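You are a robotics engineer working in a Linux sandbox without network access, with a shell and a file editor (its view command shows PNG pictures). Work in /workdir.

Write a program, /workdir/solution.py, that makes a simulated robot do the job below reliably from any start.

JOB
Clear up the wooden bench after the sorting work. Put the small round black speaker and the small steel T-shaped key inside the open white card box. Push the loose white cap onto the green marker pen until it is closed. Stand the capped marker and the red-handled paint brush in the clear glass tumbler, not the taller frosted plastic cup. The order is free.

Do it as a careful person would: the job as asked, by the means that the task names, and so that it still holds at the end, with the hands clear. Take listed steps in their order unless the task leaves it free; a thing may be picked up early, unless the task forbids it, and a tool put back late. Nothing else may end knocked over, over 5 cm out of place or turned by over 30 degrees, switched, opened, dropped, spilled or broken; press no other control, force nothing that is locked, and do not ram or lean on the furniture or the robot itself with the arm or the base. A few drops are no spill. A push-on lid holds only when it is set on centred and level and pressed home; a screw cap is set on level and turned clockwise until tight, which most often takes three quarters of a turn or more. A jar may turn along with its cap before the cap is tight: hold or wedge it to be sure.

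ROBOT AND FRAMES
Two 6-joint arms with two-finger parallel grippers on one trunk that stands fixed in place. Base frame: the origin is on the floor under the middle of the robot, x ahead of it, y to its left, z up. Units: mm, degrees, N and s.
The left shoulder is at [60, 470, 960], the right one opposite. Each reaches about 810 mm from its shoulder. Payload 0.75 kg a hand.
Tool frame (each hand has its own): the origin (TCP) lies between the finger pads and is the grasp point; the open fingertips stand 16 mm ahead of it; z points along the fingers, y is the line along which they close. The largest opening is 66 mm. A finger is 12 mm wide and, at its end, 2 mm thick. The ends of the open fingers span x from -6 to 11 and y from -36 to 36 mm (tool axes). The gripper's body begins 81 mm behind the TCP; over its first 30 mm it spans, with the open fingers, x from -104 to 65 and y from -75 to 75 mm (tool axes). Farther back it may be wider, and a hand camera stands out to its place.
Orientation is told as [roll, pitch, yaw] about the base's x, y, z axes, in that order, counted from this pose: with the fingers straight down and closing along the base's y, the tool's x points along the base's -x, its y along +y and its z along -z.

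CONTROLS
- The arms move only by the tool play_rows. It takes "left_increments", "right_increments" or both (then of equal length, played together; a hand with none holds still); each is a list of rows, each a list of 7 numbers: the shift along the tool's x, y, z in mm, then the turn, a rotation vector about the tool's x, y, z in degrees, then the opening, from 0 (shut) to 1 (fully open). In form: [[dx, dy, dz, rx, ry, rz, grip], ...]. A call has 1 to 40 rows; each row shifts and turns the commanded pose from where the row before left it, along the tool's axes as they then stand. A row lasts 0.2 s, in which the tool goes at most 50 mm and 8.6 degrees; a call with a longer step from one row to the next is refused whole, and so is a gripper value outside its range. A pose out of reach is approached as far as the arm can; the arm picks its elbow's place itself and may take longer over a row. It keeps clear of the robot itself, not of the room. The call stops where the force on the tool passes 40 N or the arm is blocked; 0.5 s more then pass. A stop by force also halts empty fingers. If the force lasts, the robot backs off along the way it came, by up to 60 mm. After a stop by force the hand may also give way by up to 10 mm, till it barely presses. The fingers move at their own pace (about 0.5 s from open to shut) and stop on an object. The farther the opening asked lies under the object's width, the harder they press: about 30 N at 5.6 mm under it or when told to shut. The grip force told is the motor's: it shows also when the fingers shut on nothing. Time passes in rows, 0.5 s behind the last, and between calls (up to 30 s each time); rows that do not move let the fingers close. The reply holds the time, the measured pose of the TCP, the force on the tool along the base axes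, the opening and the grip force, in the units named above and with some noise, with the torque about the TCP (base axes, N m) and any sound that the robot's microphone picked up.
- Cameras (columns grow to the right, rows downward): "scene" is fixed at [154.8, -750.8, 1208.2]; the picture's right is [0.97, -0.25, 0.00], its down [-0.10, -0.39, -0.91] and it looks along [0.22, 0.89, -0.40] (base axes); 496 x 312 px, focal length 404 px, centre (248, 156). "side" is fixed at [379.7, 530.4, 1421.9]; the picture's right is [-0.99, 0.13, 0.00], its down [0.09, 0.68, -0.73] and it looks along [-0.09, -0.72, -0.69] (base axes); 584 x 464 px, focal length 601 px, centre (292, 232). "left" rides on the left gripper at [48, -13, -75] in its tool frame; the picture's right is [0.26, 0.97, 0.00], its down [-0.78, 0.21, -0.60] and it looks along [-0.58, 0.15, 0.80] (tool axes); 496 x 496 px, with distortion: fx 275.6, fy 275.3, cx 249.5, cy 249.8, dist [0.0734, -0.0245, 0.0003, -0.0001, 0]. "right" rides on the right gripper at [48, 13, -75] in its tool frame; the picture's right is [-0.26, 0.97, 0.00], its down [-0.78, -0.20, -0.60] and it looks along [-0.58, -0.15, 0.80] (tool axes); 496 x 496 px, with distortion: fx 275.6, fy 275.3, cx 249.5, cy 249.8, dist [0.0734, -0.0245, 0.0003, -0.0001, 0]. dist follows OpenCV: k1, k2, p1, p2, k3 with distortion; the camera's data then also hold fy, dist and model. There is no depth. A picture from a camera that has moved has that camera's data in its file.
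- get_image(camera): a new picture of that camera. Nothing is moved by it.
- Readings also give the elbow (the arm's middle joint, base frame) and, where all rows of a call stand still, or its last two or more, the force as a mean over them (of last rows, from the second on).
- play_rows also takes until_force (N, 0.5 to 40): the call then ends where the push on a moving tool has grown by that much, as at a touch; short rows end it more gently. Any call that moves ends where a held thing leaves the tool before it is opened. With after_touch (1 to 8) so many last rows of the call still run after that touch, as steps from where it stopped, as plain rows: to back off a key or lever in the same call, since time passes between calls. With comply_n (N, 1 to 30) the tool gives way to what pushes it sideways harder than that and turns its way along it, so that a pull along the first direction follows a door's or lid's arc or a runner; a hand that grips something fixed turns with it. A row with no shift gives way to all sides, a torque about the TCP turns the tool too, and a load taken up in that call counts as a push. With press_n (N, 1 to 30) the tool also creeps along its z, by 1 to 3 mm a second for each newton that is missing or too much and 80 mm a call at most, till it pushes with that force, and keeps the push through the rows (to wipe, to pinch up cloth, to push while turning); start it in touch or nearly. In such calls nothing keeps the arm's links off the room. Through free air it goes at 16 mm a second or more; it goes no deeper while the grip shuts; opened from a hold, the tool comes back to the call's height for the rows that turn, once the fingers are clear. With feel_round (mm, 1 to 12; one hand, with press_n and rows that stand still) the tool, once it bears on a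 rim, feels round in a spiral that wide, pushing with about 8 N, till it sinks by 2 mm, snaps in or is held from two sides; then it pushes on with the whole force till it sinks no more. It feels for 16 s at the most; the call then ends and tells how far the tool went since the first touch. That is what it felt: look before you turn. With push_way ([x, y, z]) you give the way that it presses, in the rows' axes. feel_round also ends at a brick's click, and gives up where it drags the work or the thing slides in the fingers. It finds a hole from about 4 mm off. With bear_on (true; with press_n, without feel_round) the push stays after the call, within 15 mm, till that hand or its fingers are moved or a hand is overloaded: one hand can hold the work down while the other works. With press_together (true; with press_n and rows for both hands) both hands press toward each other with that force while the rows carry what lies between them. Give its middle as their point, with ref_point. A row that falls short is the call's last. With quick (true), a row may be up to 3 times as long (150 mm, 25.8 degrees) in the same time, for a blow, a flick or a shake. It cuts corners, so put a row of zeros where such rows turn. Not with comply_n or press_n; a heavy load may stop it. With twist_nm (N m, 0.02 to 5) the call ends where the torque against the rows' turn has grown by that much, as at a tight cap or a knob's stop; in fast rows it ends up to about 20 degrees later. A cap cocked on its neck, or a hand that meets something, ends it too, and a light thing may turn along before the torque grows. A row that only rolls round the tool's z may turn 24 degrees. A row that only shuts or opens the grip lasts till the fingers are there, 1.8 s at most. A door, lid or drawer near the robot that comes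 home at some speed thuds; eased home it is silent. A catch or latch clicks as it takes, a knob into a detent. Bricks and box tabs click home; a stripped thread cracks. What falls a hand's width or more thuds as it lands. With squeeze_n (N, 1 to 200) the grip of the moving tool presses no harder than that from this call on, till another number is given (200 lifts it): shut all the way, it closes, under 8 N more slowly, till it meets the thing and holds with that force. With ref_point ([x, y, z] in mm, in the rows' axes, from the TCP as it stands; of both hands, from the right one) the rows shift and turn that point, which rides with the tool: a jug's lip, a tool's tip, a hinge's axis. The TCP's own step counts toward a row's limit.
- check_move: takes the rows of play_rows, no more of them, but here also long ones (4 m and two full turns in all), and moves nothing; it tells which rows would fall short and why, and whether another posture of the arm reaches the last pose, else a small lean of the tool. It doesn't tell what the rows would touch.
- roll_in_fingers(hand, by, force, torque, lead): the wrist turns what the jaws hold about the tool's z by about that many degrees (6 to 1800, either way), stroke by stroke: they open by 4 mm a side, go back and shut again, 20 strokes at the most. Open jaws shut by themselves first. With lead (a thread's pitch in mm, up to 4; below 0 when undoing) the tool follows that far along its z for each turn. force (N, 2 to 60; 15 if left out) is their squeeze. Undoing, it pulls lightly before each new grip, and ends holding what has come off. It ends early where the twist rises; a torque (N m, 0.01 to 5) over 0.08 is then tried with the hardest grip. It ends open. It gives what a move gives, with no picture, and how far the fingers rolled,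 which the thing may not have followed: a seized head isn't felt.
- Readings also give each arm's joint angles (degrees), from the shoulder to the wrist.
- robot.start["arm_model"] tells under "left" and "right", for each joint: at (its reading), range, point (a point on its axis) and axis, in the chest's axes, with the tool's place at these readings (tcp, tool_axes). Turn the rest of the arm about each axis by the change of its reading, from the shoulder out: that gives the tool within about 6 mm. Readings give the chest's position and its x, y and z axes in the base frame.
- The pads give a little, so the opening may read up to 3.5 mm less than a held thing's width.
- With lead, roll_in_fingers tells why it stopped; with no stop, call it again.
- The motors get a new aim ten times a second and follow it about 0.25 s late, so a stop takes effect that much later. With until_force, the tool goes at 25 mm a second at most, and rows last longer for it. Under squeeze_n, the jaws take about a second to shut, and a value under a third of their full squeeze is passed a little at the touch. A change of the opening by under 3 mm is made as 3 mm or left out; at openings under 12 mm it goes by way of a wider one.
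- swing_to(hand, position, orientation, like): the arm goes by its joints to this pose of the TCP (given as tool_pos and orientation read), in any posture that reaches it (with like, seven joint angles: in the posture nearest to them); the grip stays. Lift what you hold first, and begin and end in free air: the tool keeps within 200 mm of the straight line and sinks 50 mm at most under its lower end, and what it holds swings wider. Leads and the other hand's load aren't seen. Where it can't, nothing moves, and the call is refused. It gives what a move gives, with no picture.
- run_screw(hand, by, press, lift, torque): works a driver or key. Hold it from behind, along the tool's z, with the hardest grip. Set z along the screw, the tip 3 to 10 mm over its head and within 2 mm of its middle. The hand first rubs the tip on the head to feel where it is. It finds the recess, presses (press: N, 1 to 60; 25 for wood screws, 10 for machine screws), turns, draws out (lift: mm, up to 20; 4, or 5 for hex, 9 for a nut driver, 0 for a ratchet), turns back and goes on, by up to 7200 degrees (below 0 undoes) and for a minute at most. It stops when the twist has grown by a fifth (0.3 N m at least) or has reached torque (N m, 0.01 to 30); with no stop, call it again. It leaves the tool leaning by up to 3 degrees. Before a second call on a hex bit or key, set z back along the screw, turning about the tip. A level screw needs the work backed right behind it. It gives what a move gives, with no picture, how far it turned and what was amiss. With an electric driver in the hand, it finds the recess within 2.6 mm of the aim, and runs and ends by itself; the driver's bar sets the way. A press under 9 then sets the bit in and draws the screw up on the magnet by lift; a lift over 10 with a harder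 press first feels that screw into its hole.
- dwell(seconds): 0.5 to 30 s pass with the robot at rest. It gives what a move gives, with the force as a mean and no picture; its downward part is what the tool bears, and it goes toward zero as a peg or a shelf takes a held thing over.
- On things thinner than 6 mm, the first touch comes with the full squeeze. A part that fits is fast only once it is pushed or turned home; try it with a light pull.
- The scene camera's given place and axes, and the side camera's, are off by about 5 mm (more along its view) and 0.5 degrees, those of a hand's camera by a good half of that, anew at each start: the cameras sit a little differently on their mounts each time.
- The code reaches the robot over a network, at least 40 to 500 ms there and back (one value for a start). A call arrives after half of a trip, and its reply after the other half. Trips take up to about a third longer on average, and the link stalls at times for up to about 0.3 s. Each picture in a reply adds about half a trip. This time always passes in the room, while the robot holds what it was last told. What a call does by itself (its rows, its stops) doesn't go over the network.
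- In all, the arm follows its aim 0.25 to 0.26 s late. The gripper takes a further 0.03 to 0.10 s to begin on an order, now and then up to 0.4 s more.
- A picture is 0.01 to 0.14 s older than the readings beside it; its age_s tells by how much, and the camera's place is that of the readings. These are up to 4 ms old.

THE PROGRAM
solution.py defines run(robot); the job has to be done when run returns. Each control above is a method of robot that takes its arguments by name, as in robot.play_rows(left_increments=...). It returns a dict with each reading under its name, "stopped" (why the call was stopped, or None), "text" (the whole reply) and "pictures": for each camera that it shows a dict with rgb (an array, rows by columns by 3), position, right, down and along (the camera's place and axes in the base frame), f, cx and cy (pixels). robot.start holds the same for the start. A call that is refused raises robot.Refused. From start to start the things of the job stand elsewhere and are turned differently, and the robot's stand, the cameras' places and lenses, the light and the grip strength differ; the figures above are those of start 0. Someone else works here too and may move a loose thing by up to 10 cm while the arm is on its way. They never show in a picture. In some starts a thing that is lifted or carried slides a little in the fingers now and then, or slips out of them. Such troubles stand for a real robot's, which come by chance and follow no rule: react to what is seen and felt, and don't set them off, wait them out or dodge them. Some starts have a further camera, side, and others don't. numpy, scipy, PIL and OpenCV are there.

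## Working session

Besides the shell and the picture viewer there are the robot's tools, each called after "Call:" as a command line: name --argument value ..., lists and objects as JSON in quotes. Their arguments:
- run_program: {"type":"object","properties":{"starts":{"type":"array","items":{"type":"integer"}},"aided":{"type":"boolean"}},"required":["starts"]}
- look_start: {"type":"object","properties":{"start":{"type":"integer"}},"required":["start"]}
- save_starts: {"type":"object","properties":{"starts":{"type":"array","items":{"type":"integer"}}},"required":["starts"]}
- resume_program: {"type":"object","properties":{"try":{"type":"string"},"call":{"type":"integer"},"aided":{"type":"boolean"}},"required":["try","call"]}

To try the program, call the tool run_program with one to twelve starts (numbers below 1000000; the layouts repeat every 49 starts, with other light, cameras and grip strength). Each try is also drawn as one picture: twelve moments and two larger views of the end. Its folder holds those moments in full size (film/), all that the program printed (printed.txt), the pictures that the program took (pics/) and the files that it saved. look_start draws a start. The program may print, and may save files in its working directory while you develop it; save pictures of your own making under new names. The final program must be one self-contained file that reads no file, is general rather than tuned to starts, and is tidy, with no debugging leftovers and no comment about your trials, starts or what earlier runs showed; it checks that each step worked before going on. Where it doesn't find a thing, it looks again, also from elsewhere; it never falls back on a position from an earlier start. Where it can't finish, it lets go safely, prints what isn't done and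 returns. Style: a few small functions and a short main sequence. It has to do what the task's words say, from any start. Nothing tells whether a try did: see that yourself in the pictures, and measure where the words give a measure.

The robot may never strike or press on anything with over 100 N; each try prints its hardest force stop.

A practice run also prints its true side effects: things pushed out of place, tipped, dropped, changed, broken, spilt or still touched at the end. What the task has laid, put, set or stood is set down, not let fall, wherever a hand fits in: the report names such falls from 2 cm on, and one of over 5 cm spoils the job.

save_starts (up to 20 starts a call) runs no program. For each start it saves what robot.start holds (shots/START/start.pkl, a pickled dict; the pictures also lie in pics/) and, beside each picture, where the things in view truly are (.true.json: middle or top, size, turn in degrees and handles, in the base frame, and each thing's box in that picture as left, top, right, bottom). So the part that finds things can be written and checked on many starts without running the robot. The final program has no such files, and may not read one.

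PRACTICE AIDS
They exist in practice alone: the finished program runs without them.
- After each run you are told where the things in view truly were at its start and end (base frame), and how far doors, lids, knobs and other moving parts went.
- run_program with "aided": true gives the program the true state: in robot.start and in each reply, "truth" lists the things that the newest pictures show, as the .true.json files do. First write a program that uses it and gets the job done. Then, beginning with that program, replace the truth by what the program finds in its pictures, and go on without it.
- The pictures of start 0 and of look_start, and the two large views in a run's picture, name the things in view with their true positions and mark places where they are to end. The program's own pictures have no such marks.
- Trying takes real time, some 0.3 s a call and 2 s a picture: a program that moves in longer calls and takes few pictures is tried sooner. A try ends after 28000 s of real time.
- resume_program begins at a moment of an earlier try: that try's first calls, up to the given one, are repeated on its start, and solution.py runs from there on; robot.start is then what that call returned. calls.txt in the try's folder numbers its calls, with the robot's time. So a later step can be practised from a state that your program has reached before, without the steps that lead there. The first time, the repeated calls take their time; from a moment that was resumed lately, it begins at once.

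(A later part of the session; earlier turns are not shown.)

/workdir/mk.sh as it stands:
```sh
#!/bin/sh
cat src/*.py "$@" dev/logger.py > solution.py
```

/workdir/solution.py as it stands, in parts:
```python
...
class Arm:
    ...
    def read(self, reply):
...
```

```bash
cd /workdir && cat src/f_room.py src/h_mate.py src/z_main.py dev/logger.py
```

```text
# ---------------------------------------------------------------- the room and ways through it

CLUTTER_HEIGHT = 30


class Room:
    """The arms, the bench and the things on it.

    The bench's frame has z up from its top and x from its front edge toward the wall.
    """

    def __init__(self, robot):
        self.robot = robot
        self.arms = [Arm(robot, "left"), Arm(robot, "right")]
        self.arms[0].other, self.arms[1].other = self.arms[::-1]
        self.wall = 480.0
        self.survey = []
        self.things = make_things()
        self.lean_zone = Thing("lean zone", [Part(None, 0, 185, 29, 100), Part(None, 185, 185.1, 100, 1)], [UPRIGHT])

    def __getitem__(self, name):
        return next(thing for thing in self.things if thing.name == name)

    def change_frame(self, frame):
        for arm in self.arms:
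            arm.stand = inv(frame) @ arm.stand
            arm.set_errors(arm.errors)
        for view in self.survey:
            view.place()

    def picture(self, arm):
        picture = self.robot.get_image(camera=arm.name)["pictures"][arm.name]
        return View(arm, picture)

    def clearance(self, arm, q, opening=None, touching=()):
        """The least distance from the arm and its load to what it is not meant to touch."""
        balls = arm.balls(q, max(arm.width, arm.opening) if opening is None else opening)
        if arm.load:
            balls = np.vstack([apply(arm.tool_at(q) @ arm.load.hold, arm.load.samples) @ np.eye(3, 4), balls])
        centres, radii = balls[:, :3], balls[:, 3]
        low = -len(PALM_BALLS) - 7 if "bench" in touching else 0
        robot = moved(arm.stand, TRUNK_BALLS) if "other arm" in touching else arm.other.as_obstacle()
        return min((self.wall - centres[:, 0] - radii).min(), (centres[:, 2] - radii)[low:].min() - CLUTTER_HEIGHT,
                   between(balls, robot), between(balls[:-7], arm.upper_balls(q)),
                   *((thing.distance(centres) - radii).min() for thing in self.standing(touching)))

    def route(self, arm, goal):
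        """Joint angles to pass through on a free way to the goal."""
        margin = min(25, self.clearance(arm, arm.q), self.clearance(arm, goal)) - 4

        def free(a, b):
            steps = np.linspace(a, b, int(np.abs((b - a) * [2, 2, 2, 1, 1, 1]).max() / 4) + 2)
            return all(self.clearance(arm, q) > margin for q in RANDOM.permutation(steps))

        if free(arm.q, goal):
            return [goal]
        trees = [[arm.q]], [[goal]]
        for spread in np.linspace(4, 40, 250):
            via = arm.q + RANDOM.uniform() * (goal - arm.q) + RANDOM.normal(0, spread, 6)
            via = np.clip(via - [0, spread / 2, 0, 0, 0, 0], JOINT_LOW, JOINT_HIGH)
            if self.clearance(arm, via) < margin + 10:
                continue
            ways = [min(tree, key=lambda way: np.linalg.norm(way[-1] - via)) for tree in trees]
            joined = [free(way[-1], via) for way in ways]
            if all(joined):
                return ways[0][1:] + [via] + ways[1][::-1]
            for tree, way in itertools.compress(zip(trees, ways), joined):
                tree.append(way + [via])
        raise Trouble(f"the {arm.name} arm finds no free way")

    def travel(self, arm, goal):
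        stops = [arm.q] + self.route(arm, goal)
        stopped = arm.follow([q for a, b in zip(stops, stops[1:]) for q in arm.arc(a, b)])
        if stopped or gap(arm.tool, arm.tool_at(goal))[0] > 30:
            raise Trouble(f"the {arm.name} arm was stopped on its way: {stopped}")

    def park(self, arm):
        """Takes the arm out of the way to its own side; a load stays over the bench."""
        side = np.sign(arm.shoulder[1])
        goal = arm.solve(arm.stand @ shift(290, side * 380, 1060) @ FINGERS_DOWN)
        if arm.load:
            goal = nearest(arm, self.viewpoints(arm, [110, side * 230, 0], 110, (0, 25)) or [goal])
        if np.abs(goal - arm.q).max() > 5:
            self.travel(arm, goal)

    def in_sight(self, arm, q, target):
        """Whether the hand's camera has a free line to the target in this posture."""
        line = np.linspace(apply(arm.tool_at(q), CAMERA_PLACE), target, 25)[:-1]
        robot = arm.other.as_obstacle()
        apart = [thing for thing in self.standing() if np.hypot(*(thing.middle - target)[:2]) > 60]
        return ((cdist(line, robot[:, :3]) > robot[:, 3] + 10).all()
                and all(thing.distance(line).min() > 15 for thing in apart))

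    def viewpoints(self, arm, target, reach, slant):
        """Free postures in which the fingers point at the target from about that far away."""
        postures = []
        for farther in np.linspace(0, 300, 600):
            aim = shift(target) @ lean(RANDOM.uniform(*slant) + farther / 15) @ turn(Z, RANDOM.uniform(0, 360))
            q = arm.solve(aim @ FINGERS_DOWN @ shift(0, 0, -reach - max(farther - 60, 0)))
            if (q is not None and q[2] > 45 and (np.abs(q[[3, 5]]) < 125).all()
                    and self.clearance(arm, q) > 30 and self.in_sight(arm, q, target)):
                postures.append(q)
            if len(postures) == 30:
                break
        return postures

    def holder(self, thing):
        return next((arm for arm in self.arms if arm.load is thing), None)

    def relocate(self, thing, at):
        """Gives the thing a new pose; what it holds has gone along."""
        for each in self.standing([thing]):
            if isinstance(thing, Vessel) and thing.holds(each):
                each.pose = at @ inv(thing.pose) @ each.pose
        thing.pose = at

    def standing(self, but=()):
        """The things that are known to be on the bench."""
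        return [thing for thing in (*self.things, self.lean_zone) if thing.pose is not None and thing not in but]


def nearest(arm, postures):
    return postures[cdist(postures, [arm.q]).argmin()]


def survey_view(room, arm, target, reach):
    """Takes a picture of the target from a posture unlike the earlier ones."""
    earlier = [view.read_q for view in room.survey if view.arm is arm] or [arm.q]
    postures = room.viewpoints(arm, target, reach, (5, 30))
    if postures:
        novelty = cdist(postures, earlier).min(1) - 0.25 * cdist(postures, [arm.q])[:, 0]
        room.travel(arm, postures[novelty.argmax()])
        room.survey.append(room.picture(arm))


def bench_frame(marks):
    """The bench's frame and its depth, from the landmarks that lie in its top."""
    heights = marks[np.abs(marks[:, 2] + 40) < 140, 2]
    level = heights[np.argmax((np.abs(heights[:, None] - heights) < 4).sum(1))]
    ones, plane = np.c_[marks[:, :2], np.ones(len(marks))], np.array([0, 0, level])
    for tolerance in (8, 5, 3, 2, 2):
        top = np.abs(ones @ plane - marks[:, 2]) < tolerance
        plane = np.linalg.lstsq(ones[top], marks[top, 2], rcond=None)[0]
    level = shift(0, 0, plane[2]) @ turn(np.degrees([plane[1], -plane[0], 0]))
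    flat = apply(inv(level), marks[top])
    flat = flat[cKDTree(flat).query(flat, 4)[0][:, -1] < 45]
    frames = [turn(Z, angle) for angle in np.arange(-85, 85, 0.25)]
    spans = np.array([np.percentile(flat @ frame[:3, 0], [0.2, 99.8]) for frame in frames])
    best = np.argmin(spans[:, 1] - spans[:, 0])
    return level @ frames[best] @ shift(spans[best, 0] * X), np.ptp(spans[best])


def measure_bench(room):
    frame, room.wall = bench_frame(calibrate(room.arms, room.survey))
    room.change_frame(frame)
    angle, front, back = Chart(room.survey, room.wall).edges()
    room.change_frame(turn(Z, angle) @ shift(front * X))
    room.wall = back - front


def park_both(room):
    for arm in room.arms:
        room.park(arm)


def survey(room):
    """Looks over the bench, and from the pictures calibrates the arms and measures the bench."""
    park_both(room)
    for arm, side in zip(room.arms, (1, -1)):
        for along in (200, 120, 40, 0, 80, 160):
            survey_view(room, arm, [450, side * along, 0], 330)
        room.park(arm)
    measure_bench(room)
    for arm, side in zip(room.arms, (1, -1)):
        for along in (300, 220, 140, 60, -20, -100, 20, 180):
            survey_view(room, arm, [room.wall * RANDOM.uniform(0.25, 0.6), side * along, 0], 230)
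        room.park(arm)
    measure_bench(room)


# ---------------------------------------------------------------- capping the marker

PROBE = False
NECK_END, SEAT_DEPTH = 47.5 * Z, 14
STIFFNESS = np.array([150, 250, 280, 60, 150, 1e4])  # of the joints, N m / rad


def plan_meeting(room, arm, other, relation, back):
    """Tool poses at which the other hand meets what this one holds, turned about its axis at will."""
    thing = arm.load

    def tools(values):
        at = shift(values[:3]) @ turn(Z, values[3]) @ turn(Y, values[4]) @ turn(Z, values[5])
        return at @ inv(thing.hold), at @ turn(Z, values[6]) @ relation

    def cost(values):
        first, second = tools(values)
        total = strain(room, arm, [first], 15) + strain(room, other, [second, second @ back], 15)
        if total < 5000:
            mine, theirs = joints_for(inv(arm.base) @ first), joints_for(inv(other.base) @ second)
            total += 30 * max(0, 15 - between(arm.balls(mine, 30), other.balls(theirs, 30)))
            total += 0.3 * max(0, 95 - min(mine[2], theirs[2])) + 0.1 * max(0, 55 - min(mine[4], theirs[4]))
        return total + 15 * abs(first[:3, 1] @ second[:3, 1]) + 0.05 * values[2] + 0.05 * abs(values[0] - 100)

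    bounds = [(-50, room.wall - 100), (-300, 300), (60, 260), (-180, 180), (20, 100), (-180, 180), (-180, 180)]
    return tools(cheapest(cost, bounds, "bring the hands together")[0])


def neck_in_cap(marker_arm, cap_arm):
    """The end of the marker's neck in the frame of the cap, whose z points inward from its mouth."""
    return apply(inv(cap_arm.held_at) @ marker_arm.held_at, NECK_END)


def in_line(marker_arm, cap_arm, depth):
    """The pose of the cap's hand that sets the cap on the marker's axis, the neck so deep inside."""
    mouth = marker_arm.held_at @ shift(NECK_END - depth * Z)
    now = inv(mouth) @ cap_arm.held_at
    return mouth @ turn(Z, np.degrees(np.arctan2(now[1, 0], now[0, 0]))) @ inv(cap_arm.load.hold)


def sight_joint(room, marker_arm, cap_arm):
    """Measures with both cameras where the neck and the cap's mouth are."""
    views = [room.picture(marker_arm), room.picture(cap_arm)]
    for arm, point, (own, across) in ((marker_arm, NECK_END, views), (cap_arm, np.zeros(3), views[::-1])):
        at = fit_load(arm, own)
        seen, support = fit(arm.load, at, [across], shift(apply(at, point)), [1.5, 1.5, 1.5, 0, 0, 0])
        ends = np.array([apply(at, point), apply(seen, point)])
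        rays = unit(ends - [own.eye, across.eye])
        off_ray = 1.01 * np.eye(3) - rays[:, :, None] * rays[:, None]
        true = np.linalg.solve(off_ray.sum(0), (off_ray @ ends[..., None]).sum(0))[:, 0]
        note("across", round(support, 2), round(np.linalg.norm(true - ends[0]), 1))
        arm.load.hold = inv(arm.tool) @ shift(true - ends[0]) @ at


def centre_cap(marker_arm, cap_arm):
    """Brings the neck onto the cap's axis by the wrists alone, which stick less than the shoulders."""
    arms = marker_arm, cap_arm
    neck = apply(marker_arm.held_at, NECK_END)
    step = -cap_arm.held_at[:3, :2] @ neck_in_cap(*arms)[:2]
    wrists = [apply(arm.tool, -WRIST_TO_TCP * Z) for arm in arms]
    run = np.vstack([np.cross(np.eye(3), neck - wrists[0]), np.cross(np.eye(3), wrists[1] - neck)]).T
    spins = np.degrees(np.linalg.pinv(run) @ step).reshape(2, 3)
    marker_arm.follow(*([joints_for(inv(arm.base) @ shift(wrist) @ turn(spin) @ shift(-wrist) @ arm.tool)]
                        for arm, wrist, spin in zip(arms, wrists, spins)))


def enter(marker_arm, cap_arm):
    """Feeds the cap over the neck in short steps, centring it in between."""
    trace = []
    for step in range(24):
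        *aside, depth = neck_in_cap(marker_arm, cap_arm)
        trace.append(round(depth))
        if depth > 4:
            note("enter", trace, np.round(aside, 1))
            return True
        if np.hypot(*aside) > 0.9 and step % 3 < 2:
            centre_cap(marker_arm, cap_arm)
        else:
            cap_arm.glide(shift(-4 * cap_arm.held_at[:3, 2]) @ cap_arm.tool, 4)
    note("enter", trace)
    return False


def yielding(arm, point, force):
    """How far the soft joints' aims must lead for the hand to push with this force at that point."""
    carried = apply(inv(arm.tool), point)
    runs = [apply(arm.tool_at(arm.q + step), carried) - point for step in np.degrees(np.eye(6) * 0.001)]
    return np.degrees(np.array(runs) @ force / STIFFNESS)


def press_home(marker_arm, cap_arm):
    """Presses harder and harder along the axis till the cap snaps home or slides in the fingers."""
    arms, mouth, marker_arm.heard = (marker_arm, cap_arm), cap_arm.held_at, ""
    per_newton = {arm: yielding(arm, mouth[:3, 3], way * mouth[:3, 2]) for arm, way in zip(arms, (1, -1))}
    starts, aims, trace = {arm: arm.q for arm in arms}, {arm: arm.q + arm.lead for arm in arms}, []
    for force in np.arange(10, 41, 2.5):
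        before, aims = aims, {arm: starts[arm] + force * per_newton[arm] for arm in arms}
        stopped = steer({arm: [*np.linspace(before[arm], aims[arm], 3), *[aims[arm]] * 3] for arm in arms})
        trace.append((force, round(neck_in_cap(*arms)[2], 1), *[round(np.linalg.norm(a.reply.get(a.name + "_mean force", a.force))) for a in arms], "S" * bool(stopped) + marker_arm.reply.get("heard", "")))
        if stopped:
            starts = aims = {arm: arm.q for arm in arms}
        if (marker_arm.heard and not PROBE) or neck_in_cap(*arms)[2] > SEAT_DEPTH + 4:
            break
    note("press", marker_arm.heard, " ".join("/".join(map(str, t)) for t in trace), neck_in_cap(*arms).round(1), marker_arm.reply["left_gripper_force"], marker_arm.width, cap_arm.width)
    steer({arm: np.linspace(aims[arm], arm.q, 8) for arm in arms})
    marker_arm.lead = cap_arm.lead = np.zeros(6)
    return "snap" in marker_arm.heard


def put_cap_on(room, marker_arm, cap_arm):
    marker, cap = marker_arm.load, cap_arm.load
    back = cap.hold @ shift(0, 0, 55) @ inv(cap.hold)
    first, second = plan_meeting(room, marker_arm, cap_arm, shift(NECK_END - SEAT_DEPTH * Z) @ inv(cap.hold), back)
    room.travel(marker_arm, marker_arm.solve(first))
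    room.travel(cap_arm, cap_arm.solve(second @ back))
    sight_joint(room, marker_arm, cap_arm)
    cap_arm.glide(in_line(marker_arm, cap_arm, -15), 6)
    sight_joint(room, marker_arm, cap_arm)
    if not (enter(marker_arm, cap_arm) and press_home(marker_arm, cap_arm)):
        cap_arm.glide(cap_arm.tool @ back, 6)
        raise Trouble("the cap did not snap home")
    capped = room["capped marker"]
    capped.hold, capped.taken_from = inv(cap_arm.tool) @ marker_arm.held_at, marker.taken_from
    marker_arm.load, cap_arm.load = None, capped
    marker_arm.grip(45)
    marker_arm.glide(marker_arm.tool @ shift(0, 0, -55), 10)


# ---------------------------------------------------------------- the job

def note(*words):
    print(*words)


def by_reach(room, *things):
    return sorted(room.arms, key=lambda arm: sum(np.linalg.norm(arm.base[:3, 3] - thing.middle) for thing in things))


def plan_errand(room, thing, vessel):
    """The hand and grip with which the thing is most easily brought into the vessel."""
    plans = []
    for arm, headings in itertools.product(by_reach(room, thing, vessel), [(181, 360), (0, 180)]):
        with contextlib.suppress(Trouble):
            values, cost = plan_grip(room, arm, thing, headings)
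            arm.load, thing.hold = thing, inv(grip_pose(thing, *values)) @ thing.pose
            plans.append((cost + plan_put(room, arm, vessel)[1], arm, values))
        arm.load = None
        if plans and plans[-1][0] < 15:
            break
    if not plans:
        raise Trouble(f"no hand can bring the {thing.name} to the {vessel.name}")
    return min(plans, key=lambda plan: plan[0])[1:]


def stow(room, thing, vessel):
    locate(room, vessel)
    locate(room, thing, vessel)
    if vessel.holds(thing):
        return
    if not room.holder(thing):
        arm, values = plan_errand(room, thing, vessel)
        pick(room, arm, thing, values)
    put(room, room.holder(thing), vessel)
    locate(room, thing, vessel)
    if not vessel.holds(thing):
        raise Trouble(f"the {thing.name} has not stayed in the {vessel.name}")


def cap_marker(room, marker, cap):
    locate(room, room["tumbler"])
    cap_arm, marker_arm = by_reach(room, room["tumbler"])
    for arm, thing in ((cap_arm, cap), (marker_arm, marker)):
        locate(room, thing)
        if not arm.load:
            pick(room, arm, thing, plan_grip(room, arm, thing)[0])
    put_cap_on(room, marker_arm, cap_arm)


def recover(room, let_go):
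    """After trouble, draws low hands up into free air, and if so told sets their loads down."""
    for arm in room.arms:
        with contextlib.suppress(Trouble):
            if room.clearance(arm, arm.q) < 4:
                arm.glide(shift(0, 0, 25) @ arm.tool @ shift(0, 0, -45), 10)
    for arm in room.arms * 2:
        with contextlib.suppress(Trouble):
            if let_go and arm.load:
                lay_down(room, arm)


def persist(room, step, *names):
    """Tries a step several times, now and then with a fresh grip; tells whether it worked."""
    for attempt in range(6):
        try:
            step(room, *(room[name] for name in names))
            return True
        except Trouble as trouble:
            note("TROUBLE", trouble)
            recover(room, let_go=attempt in (2, 5))
    return False


def take_stock(room):
    survey(room)
    chart = Chart(room.survey, room.wall)
    for thing in room.things:
        if thing.name != "capped marker":
            identify(room, thing, chart)
    save_state(room)


def run(robot):
    room = Room(robot)
    ready = persist(room, take_stock)
    done = {"key in the box": ready and persist(room, stow, "key", "box"),
            "speaker in the box": ready and persist(room, stow, "speaker", "box"),
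            "cap on the marker": (capped := ready and persist(room, cap_marker, "marker", "cap")),
            "marker in the tumbler": capped and persist(room, stow, "capped marker", "tumbler"),
            "brush in the tumbler": ready and persist(room, stow, "brush", "tumbler")}
    persist(room, park_both)
    for part in done:
        if not done[part]:
            print("Not done:", part)
import pickle as _pk
class _Log:
    def __init__(s,r): s._r=r;s.start=r.start;s.Refused=r.Refused;s.L=[('start',{},r.start)]
    def __getattr__(s,n):
        f=getattr(s._r,n)
        def g(**k):
            o=f(**k);s.L.append((n,k,o));return o
        return g
_notes=[];_log=[]
def note(*w):
    _notes.append('%d '%(len(_log[0].L)-1)+' '.join(map(str,w)).replace('np.float64',''))
    if w[0] in ('TROUBLE',): print(_notes[-1])
def save_state(room):
    _pk.dump({t.name:(t.pose,t.hold) for t in room.things},open('things.pkl','wb'))
    _pk.dump((room.arms[0].stand,[a.errors for a in room.arms],room.wall),open('cal.pkl','wb'))
_run=run
def run(robot):
    np.set_printoptions(linewidth=200,suppress=True,precision=2)
    r=_Log(robot);_log[:]=[r];_notes.clear()
    try: _run(r)
    finally:
        for n,k,o in r.L:
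            for c in [c for c in o.get('pictures',{}) if n!='get_image']: o['pictures'][c]['rgb']=o['pictures'][c]['rgb'] if n=='start' else None
        _pk.dump(r.L,open('log.pkl','wb'));open('notes.txt','w').write('\n'.join(_notes)+'\n')
```

```bash
cd /workdir && cat src/g_pick.py
```

```text
# ---------------------------------------------------------------- finding things

LEAST_SUPPORT = {"marker": 0.6, "capped marker": 0.6, "brush": 0.5, "box": 0.45, "tumbler": 0.55,
                 "cup": 0.33, "speaker": 0.75, "cap": 0.65, "key": 0.58}


def identify(room, thing, chart):
    """Puts the thing where it fits the chart best; tells whether it fits anywhere.

    Once it has been picked up, what the survey showed elsewhere can only be a look-alike.
    """
    found = []
    for rest in thing.rests:
        for guess, likeness in chart.candidates(thing, rest):
            at, support = fit_on_bench(thing, guess, best_views(chart.views, thing, guess), 3)
            points = apply(at, thing.samples)
            apart = all(np.mean(other.distance(points) < 6) < 0.25 for other in room.standing([thing]))
            if thing.taken_from is not None and gap(at, thing.taken_from)[0] > 15:
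                support -= fit_on_bench(thing, at, best_views(room.survey, thing, at), 1)[1] / 2
            if apart and support > LEAST_SUPPORT[thing.name]:
                found.append((likeness * support ** 2, at))
    note("id", thing.name, [round(float(f[0]), 2) for f in sorted(found, key=lambda pair: -pair[0])[:3]])
    if found:
        room.relocate(thing, max(found, key=lambda pair: pair[0])[1])
    return bool(found)


def look_at(room, target, reach, slant, earlier=()):
    """A view of the target by the nearer arm, from another side than the earlier views; or None."""
    arm = min(room.arms, key=lambda arm: np.linalg.norm(arm.base[:3, 3] - target) + 150 * bool(arm.load))
    room.park(arm.other)
    postures = room.viewpoints(arm, target, reach + 70 * bool(arm.load), slant)
    if not postures:
        return None
    eyes = [apply(arm.tool_at(q), CAMERA_PLACE) for q in postures]
    novelty = cdist(eyes, [view.eye for view in earlier]).min(1) if earlier else 0
    room.travel(arm, postures[np.argmax(novelty - 0.6 * cdist(postures, [arm.q])[:, 0])])
    return room.picture(arm)


def search(room, thing):
    """Looks for a thing around the place where it was last, then all along the bench."""
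    rounds = [[[room.wall * across, along, 0] for along in range(-330, 331, 110) for across in (0.25, 0.6)]]
    last = thing.last_pose if thing.pose is None else thing.pose
    if last is not None:
        rounds.insert(0, [[np.clip(last[0, 3] + across, 30, room.wall - 80), last[1, 3] + along, 0]
                          for across, along in ((0, 0), (0, 70), (60, 0), (0, -70), (-60, 0))])
    for targets in rounds:
        views = [look_at(room, target, 230, (0, 25)) for target in targets]
        if identify(room, thing, Chart([view for view in views if view], room.wall)):
            return
    thing.pose, thing.last_pose = None, last
    raise Trouble(f"the {thing.name} is not to be seen")


def is_there(room, thing, view):
    """Whether the view fits the thing near its pose, which it then makes exact; true if out of view."""
    if view.shows(apply(thing.pose, thing.points[thing.points[:, 2] >= getattr(thing, "rim", -np.inf) - 1])).mean() < 0.2:
        note("unseen", thing.name)
        return True
    fits = [fit_on_bench(thing, thing.pose, [view], spread) for spread in (2, 2, 5, 10)]
    at, support = max(fits, key=lambda pair: pair[1] - 0.005 * gap(pair[0], thing.pose)[0])
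    note("look", thing.name, round(support, 2), np.round(gap(at, thing.pose), 1))
    if support > 0.85 * LEAST_SUPPORT[thing.name]:
        room.relocate(thing, at)
    return support > 0.85 * LEAST_SUPPORT[thing.name]


def confirm(room, thing, view):
    if not is_there(room, thing, view):
        search(room, thing)
        raise Trouble(f"the {thing.name} was not where it had been seen")


def fit_load(arm, view):
    """Where the held thing truly is, for it may have slid or turned in the fingers."""
    fits, pads = [], arm.tool @ shift(0, 0, 8)
    for pivot, slid in itertools.product((0, -15, 15, -30, 30), (0, 0, -8, 8, -16, 16)):
        guess = pads @ turn(Y, pivot) @ inv(pads) @ arm.held_at @ shift(0, 0, slid)
        at, support = fit(arm.load, guess, [view], arm.tool, [2, 0.7, 2, 0.7, 4, 0.7])
        fits.append((support - 0.004 * sum(gap(at, arm.held_at)), at))
        if len(fits) >= 2 and max(fits, key=lambda pair: pair[0])[0] > 0.75:
            break
    support, at = max(fits, key=lambda pair: pair[0])
    note("load", arm.load.name, round(support, 2), np.round(gap(at, arm.held_at), 1), len(fits))
    if support < 0.3:
        raise Trouble(f"the {arm.load.name} is not made out in the {arm.name} hand")
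    return at


def settled(thing, vessel, spread):
    """A pose, drawn at random, in which the thing may have come to rest in the vessel."""
    last = inv(vessel.pose) @ thing.last_pose
    if vessel.name == "tumbler":
        at = lean(RANDOM.uniform(0, 2 * spread)) @ last
    else:
        at = turn(Z, heading_of(last) + 90 + RANDOM.normal(0, 2 * spread)) @ RANDOM.choice(thing.rests)
    place = np.r_[thing.foot(last)[:2] + RANDOM.normal(0, spread, 2), vessel.floor]
    while vessel.room_left(place[None]) < 8:
        place[:2] *= 0.9
    return vessel.pose @ shift(place - thing.foot(at)) @ at


def look_inside(room, thing, vessel):
    """Looks into the vessel from several sides till the thing is made out there."""
    views, standing = [], vessel.name == "tumbler"
    for _ in range(4):
        view = look_at(room, vessel.middle, 130, (15, 40) if standing else (0, 25), views)
        if view and is_there(room, vessel, view):
            views.append(view)
        if len(views) > standing:
            guesses = [settled(thing, vessel, spread) for spread in np.linspace(2, 20, 40)]
            at, support = max((fit(thing, guess, views[-1 - standing:], shift(apply(guess, thing.centre)), [4, 4, 2, 6, 6, 8])
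                               for guess in guesses), key=lambda pair: pair[1])
            note("inside", thing.name, round(support, 2), thing.foot(inv(vessel.pose) @ at).round(), round(np.degrees(np.arccos(abs(at[2, 2])))))
            if support > 0.7 * LEAST_SUPPORT[thing.name]:
                thing.pose = at
                return


def locate(room, thing, vessel=None):
    """Finds a thing whose place is unknown; it may be in the vessel if it was last near that."""
    if thing.pose is None and not room.holder(thing):
        if vessel and thing.last_pose is not None and np.hypot(*(thing.last_pose - vessel.pose)[:2, 3]) < 100:
            look_inside(room, thing, vessel)
        if thing.pose is None:
            search(room, thing)
        room.lean_zone.pose = None


# ---------------------------------------------------------------- planning

def cheapest(cost, bounds, what):
    """The values within the bounds at which the cost is least, and that cost."""
    for size in (10, 20):
        found = optimize.differential_evolution(cost, bounds, strategy="randtobest1bin", popsize=size,
                                                maxiter=30, tol=0.02, atol=0.2, polish=False, seed=RANDOM)
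        if found.fun < 500:
            note(what, found.x.round(), round(found.fun, 1))
            return found.x, found.fun
    raise Trouble(f"no way to {what}")


def strain(room, arm, tools, margin, opening=None, touching=()):
    """A cost for these tool poses: near 0 if all are easy and free, over 500 if one cannot be taken."""
    costs = []
    for tool in tools:
        q = joints_for(inv(arm.base) @ tool)
        if q is None:
            return 5000 + np.linalg.norm(apply(tool, -WRIST_TO_TCP * Z) - arm.base[:3, 3])
        excess = np.maximum(JOINT_LOW - q, q - JOINT_HIGH)
        spare = room.clearance(arm, q, opening, ("other arm", *touching)) - margin
        fault = max(-spare, 0) + np.maximum(excess + 3, 0).sum()
        unease = np.maximum(excess + [0, 10, 20, 60, 20, 45], 0) @ [0, 0.1, 0.2, 0.03, 0.1, 0.03]
        costs.append(500 * (fault > 0) + 5 * fault + unease + 0.08 * max(10 - spare, 0) ** 2)
    return max(costs)


# ---------------------------------------------------------------- picking up

HOVER = 75
GRIPS = {  # best and farthest place along the thing's z, most sideways lean, its z in the hand if it lies
    "key": (8, 9, 4, None), "speaker": (13.4, 13.6, 4, None), "brush": (27, 38, 8, [0.94, 0, -0.34]),
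    "marker": (-14, -15, 15, [-1, 0, 0]), "capped marker": (52, 45, 15, [0.87, 0, -0.5]),
    "cap": (26, 27, 6, [0.79, 0, -0.61])}


def is_lying(at):
    return abs(at[2, 2]) < 0.7


def grip_pose(thing, along, heading, tilt, sideways):
    """A tool pose from which the fingers close on the thing; a lying one sets the heading."""
    if is_lying(thing.pose):
        heading = heading_of(thing.pose) + 180 * (heading > 180)
    tool = (shift(apply(thing.pose, along * Z)) @ turn(Z, heading) @ turn(X, sideways) @ turn(Y, tilt)
            @ FINGERS_DOWN @ shift(-1, 0, -1))
    half = thing.width(along) / 2 + 8
    tips = apply(tool, list(itertools.product((-6, 11), (-half, half), [16])))
    sunk = max(0, (0.3 if thing.name == "key" else 1.5) - tips[:, 2].min())
    return tool @ shift(0, 0, sunk / tool[2, 2])


def plan_grip(room, arm, thing, headings=(0, 360)):
    best, farthest, most, way = GRIPS[thing.name]

    def cost(values):
        along, _, slant, sideways = values
        tool = grip_pose(thing, *values)
        if way and is_lying(thing.pose):
            slant = np.degrees(np.arcsin(thing.pose[:3, 2] @ tool[:3, 2]) - np.arcsin(way[2]))
            slant = abs(slant) + 100 * (way[0] * thing.pose[:3, 2] @ tool[:3, 0] < 0)
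        return (strain(room, arm, [tool, tool @ shift(0, 0, -30)], 4, thing.width(along) + 24, ("bench", thing))
                + strain(room, arm, [tool @ shift(0, 0, -HOVER)], 0, FULL_OPENING)
                + 0.3 * abs(slant) + 0.3 * abs(sideways) + 0.1 * abs(along - best))

    return cheapest(cost, [sorted((best, farthest)), headings, (-42, 42), (-most, most)], f"take the {thing.name}")


def reach_for(arm, tool):
    """Lowers the open fingers to the grip and a little beyond, so that they do not stop short."""
    arm.glide(tool @ shift(0, 0, -14), 15)
    arm.glide(tool @ shift(0, 0, -4), 4)
    arm.settle(tool @ shift(0, 0, -4), 1.2)
    for _ in range(2):
        if (inv(tool) @ arm.tool)[2, 3] < -0.5:
            arm.glide(tool @ shift(0, 0, 2), 3)


def pick(room, arm, thing, values):
    """Looks at the thing from close by, grips it, lifts it and sees how it hangs."""
    room.park(arm.other)
    arm.opening = FULL_OPENING
    room.travel(arm, arm.solve(grip_pose(thing, *values) @ shift(0, 0, -HOVER)))
    confirm(room, thing, room.picture(arm))
    tool, width = grip_pose(thing, *values), thing.width(values[0])
    arm.opening = width + 24
    reach_for(arm, tool)
    note("at", (inv(tool) @ arm.tool)[:3, 3].round(1))
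    arm.grip(0)
    note("width", arm.width, round(width, 1))
    if not 0.8 * width - 2 < arm.width < width + 6:
        arm.grip(width + 24)
        raise Trouble(f"the fingers missed the {thing.name}")
    hold = inv(arm.tool) @ thing.pose
    thing.hold = shift(0, -apply(hold, values[0] * Z)[1], 0) @ hold
    arm.load, thing.pose, thing.taken_from = thing, None, thing.pose
    arm.glide(shift(0, 0, 30) @ arm.tool @ shift(0, 0, -25), 12)
    thing.hold = inv(arm.tool) @ fit_load(arm, room.picture(arm))


# ---------------------------------------------------------------- putting down

def release_opening(thing, vessel):
    return thing.width(GRIPS[thing.name][0]) + (20 if vessel.name == "tumbler" else 4 + 2 * (thing.name == "key"))


def put_pose(thing, vessel, fall, x, y, heading, *tilt):
    """The tool pose with the thing fall above the floor and x, y off midway between the walls.

    Gives also the room that the thing and the fingers leave to the walls.
    """
    upright = pose(axes=thing.hold[:3, :3].T) if vessel.name == "tumbler" else FINGERS_DOWN
    spin = turn([*tilt, 0]) @ turn(Z, heading) @ upright
    load = apply(spin @ thing.hold, thing.samples)
    hand = apply(spin, FINGER_EDGES + np.sign(FINGER_EDGES) * [0, release_opening(thing, vessel) / 2, 0])
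    points, lowest = np.vstack([load, hand]), load[:, 2].min()
    inside = points[points[:, 2] - lowest < max(vessel.rim - vessel.floor - fall + 1, 16)]
    place = np.r_[[x, y] - (inside.min(0) + inside.max(0))[:2] / 2, vessel.floor + fall - lowest]
    return vessel.pose @ shift(place) @ spin, vessel.room_left(inside + place)


def way_in(thing, vessel, values, count):
    """Tool poses from clear above the rim down to where the thing is let go."""
    top = max(vessel.rim + 22, 55) - vessel.floor
    return [put_pose(thing, vessel, fall, *values[1:])[0] for fall in np.linspace(top, values[0], count)]


def plan_put(room, arm, vessel):
    thing, standing = arm.load, vessel.name == "tumbler"
    opening = release_opening(thing, vessel)

    def cost(values):
        tools, spare = way_in(thing, vessel, values, 3), put_pose(thing, vessel, *values)[1]
        tilt = np.hypot(*values[4:])
        if standing:
            wish = values[0] + 0.7 * (abs(tilt - 9) + 18 - values[1:3] @ unit(values[:3:-1] * [1, -1]))
        else:
            drop = apply(tools[-1] @ thing.hold, thing.centre)[2] - thing.half.min() - vessel.floor
            wish = 0.04 * drop ** 2 + 0.1 * tilt
        return (wish + 500 * (spare < 2.5) + max(7 - spare, 0) ** 2 + strain(room, arm, tools[:1], 0, opening)
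                + strain(room, arm, tools[1:], 0, opening, ("bench",)))

    falls, tilt = ((2, 12), 20) if standing else ((3, 36), 42)
    return cheapest(cost, [falls, (-20, 20), (-20, 20), (0, 360), (-tilt, tilt), (-tilt, tilt)],
                    f"put the {thing.name} in the {vessel.name}")


def hover_over(room, arm, vessel):
    """Takes the load over the vessel and looks at both; plans anew while they are not as expected."""
    room.park(arm.other)
    for _ in range(3):
        values = plan_put(room, arm, vessel)[0]
        planned = way_in(arm.load, vessel, values, 2)
        room.travel(arm, arm.solve(planned[0]))
        view = room.picture(arm)
        confirm(room, vessel, view)
        arm.load.hold = inv(arm.tool) @ fit_load(arm, view)
        tool, spare = put_pose(arm.load, vessel, *values)
        if max(gap(tool, planned[1])) < 12 and spare > 2 and all(arm.solve(tool) is not None for tool in way_in(arm.load, vessel, values, 3)):
            return values
    raise Trouble(f"the {arm.load.name} does not stay put in the hand")


def lower(arm, tools):
    """Goes down through the poses in stages; tells whether nothing was in the way."""
    arm.glide(tools[0], 6)
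    for stage in np.array_split(tools[1:], 3):
        stopped = arm.follow([joints_for(inv(arm.base) @ tool) for tool in stage])
        note("put", (arm.tool - stage[-1])[:3, 3].round(1))
        if stopped or arm.tool[2, 3] > stage[-1][2, 3] + 9:
            return False
    return True


def draw_out(arm, tools):
    """Goes back up through those of the poses that lie above the tool."""
    arm.follow([arm.q] + [joints_for(inv(arm.base) @ tool) for tool in tools[::-1] if tool[2, 3] > arm.tool[2, 3]])


def put(room, arm, vessel):
    """Lowers the load into the vessel, makes sure that it is inside, and lets go."""
    thing = arm.load
    tools = way_in(thing, vessel, hover_over(room, arm, vessel), 16)
    if not (lower(arm, tools) and is_there(room, vessel, room.picture(arm))):
        draw_out(arm, tools)
        raise Trouble(f"the {thing.name} did not go into the {vessel.name}")
    arm.unload()
    arm.grip(max(release_opening(thing, vessel), arm.width + 7))
    if vessel.name == "tumbler":
        room.lean_zone.pose = vessel.pose
        arm.glide(arm.tool @ shift(0, 0, -40), 8)
        arm.glide(shift(0, 0, 235 - arm.tool[2, 3]) @ arm.tool, 15)
    else:
        draw_out(arm, tools)


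def lay_down(room, arm):
    """Sets the load down on the bench near where it was taken from."""
    thing, bench = arm.load, Vessel("bench", [Part(None, 0, 0, 1)], 180, 0, (120, 120))
    bench.pose = shift(max(thing.taken_from[0, 3], 60), thing.taken_from[1, 3], 0)
    room.park(arm.other)
    tools = way_in(thing, bench, plan_put(room, arm, bench)[0], 10)
    room.travel(arm, arm.solve(tools[0]))
    lower(arm, tools)
    arm.unload()
    arm.grip(arm.width + 20)
    arm.glide(shift(0, 0, 30) @ arm.tool @ shift(0, 0, -30), 10)
```

```bash
cd /workdir && ./mk.sh && python -c "import ast;ast.parse(open('solution.py').read())" && cp -r src old/src_ctx5_start
```

```text
(no output)
```

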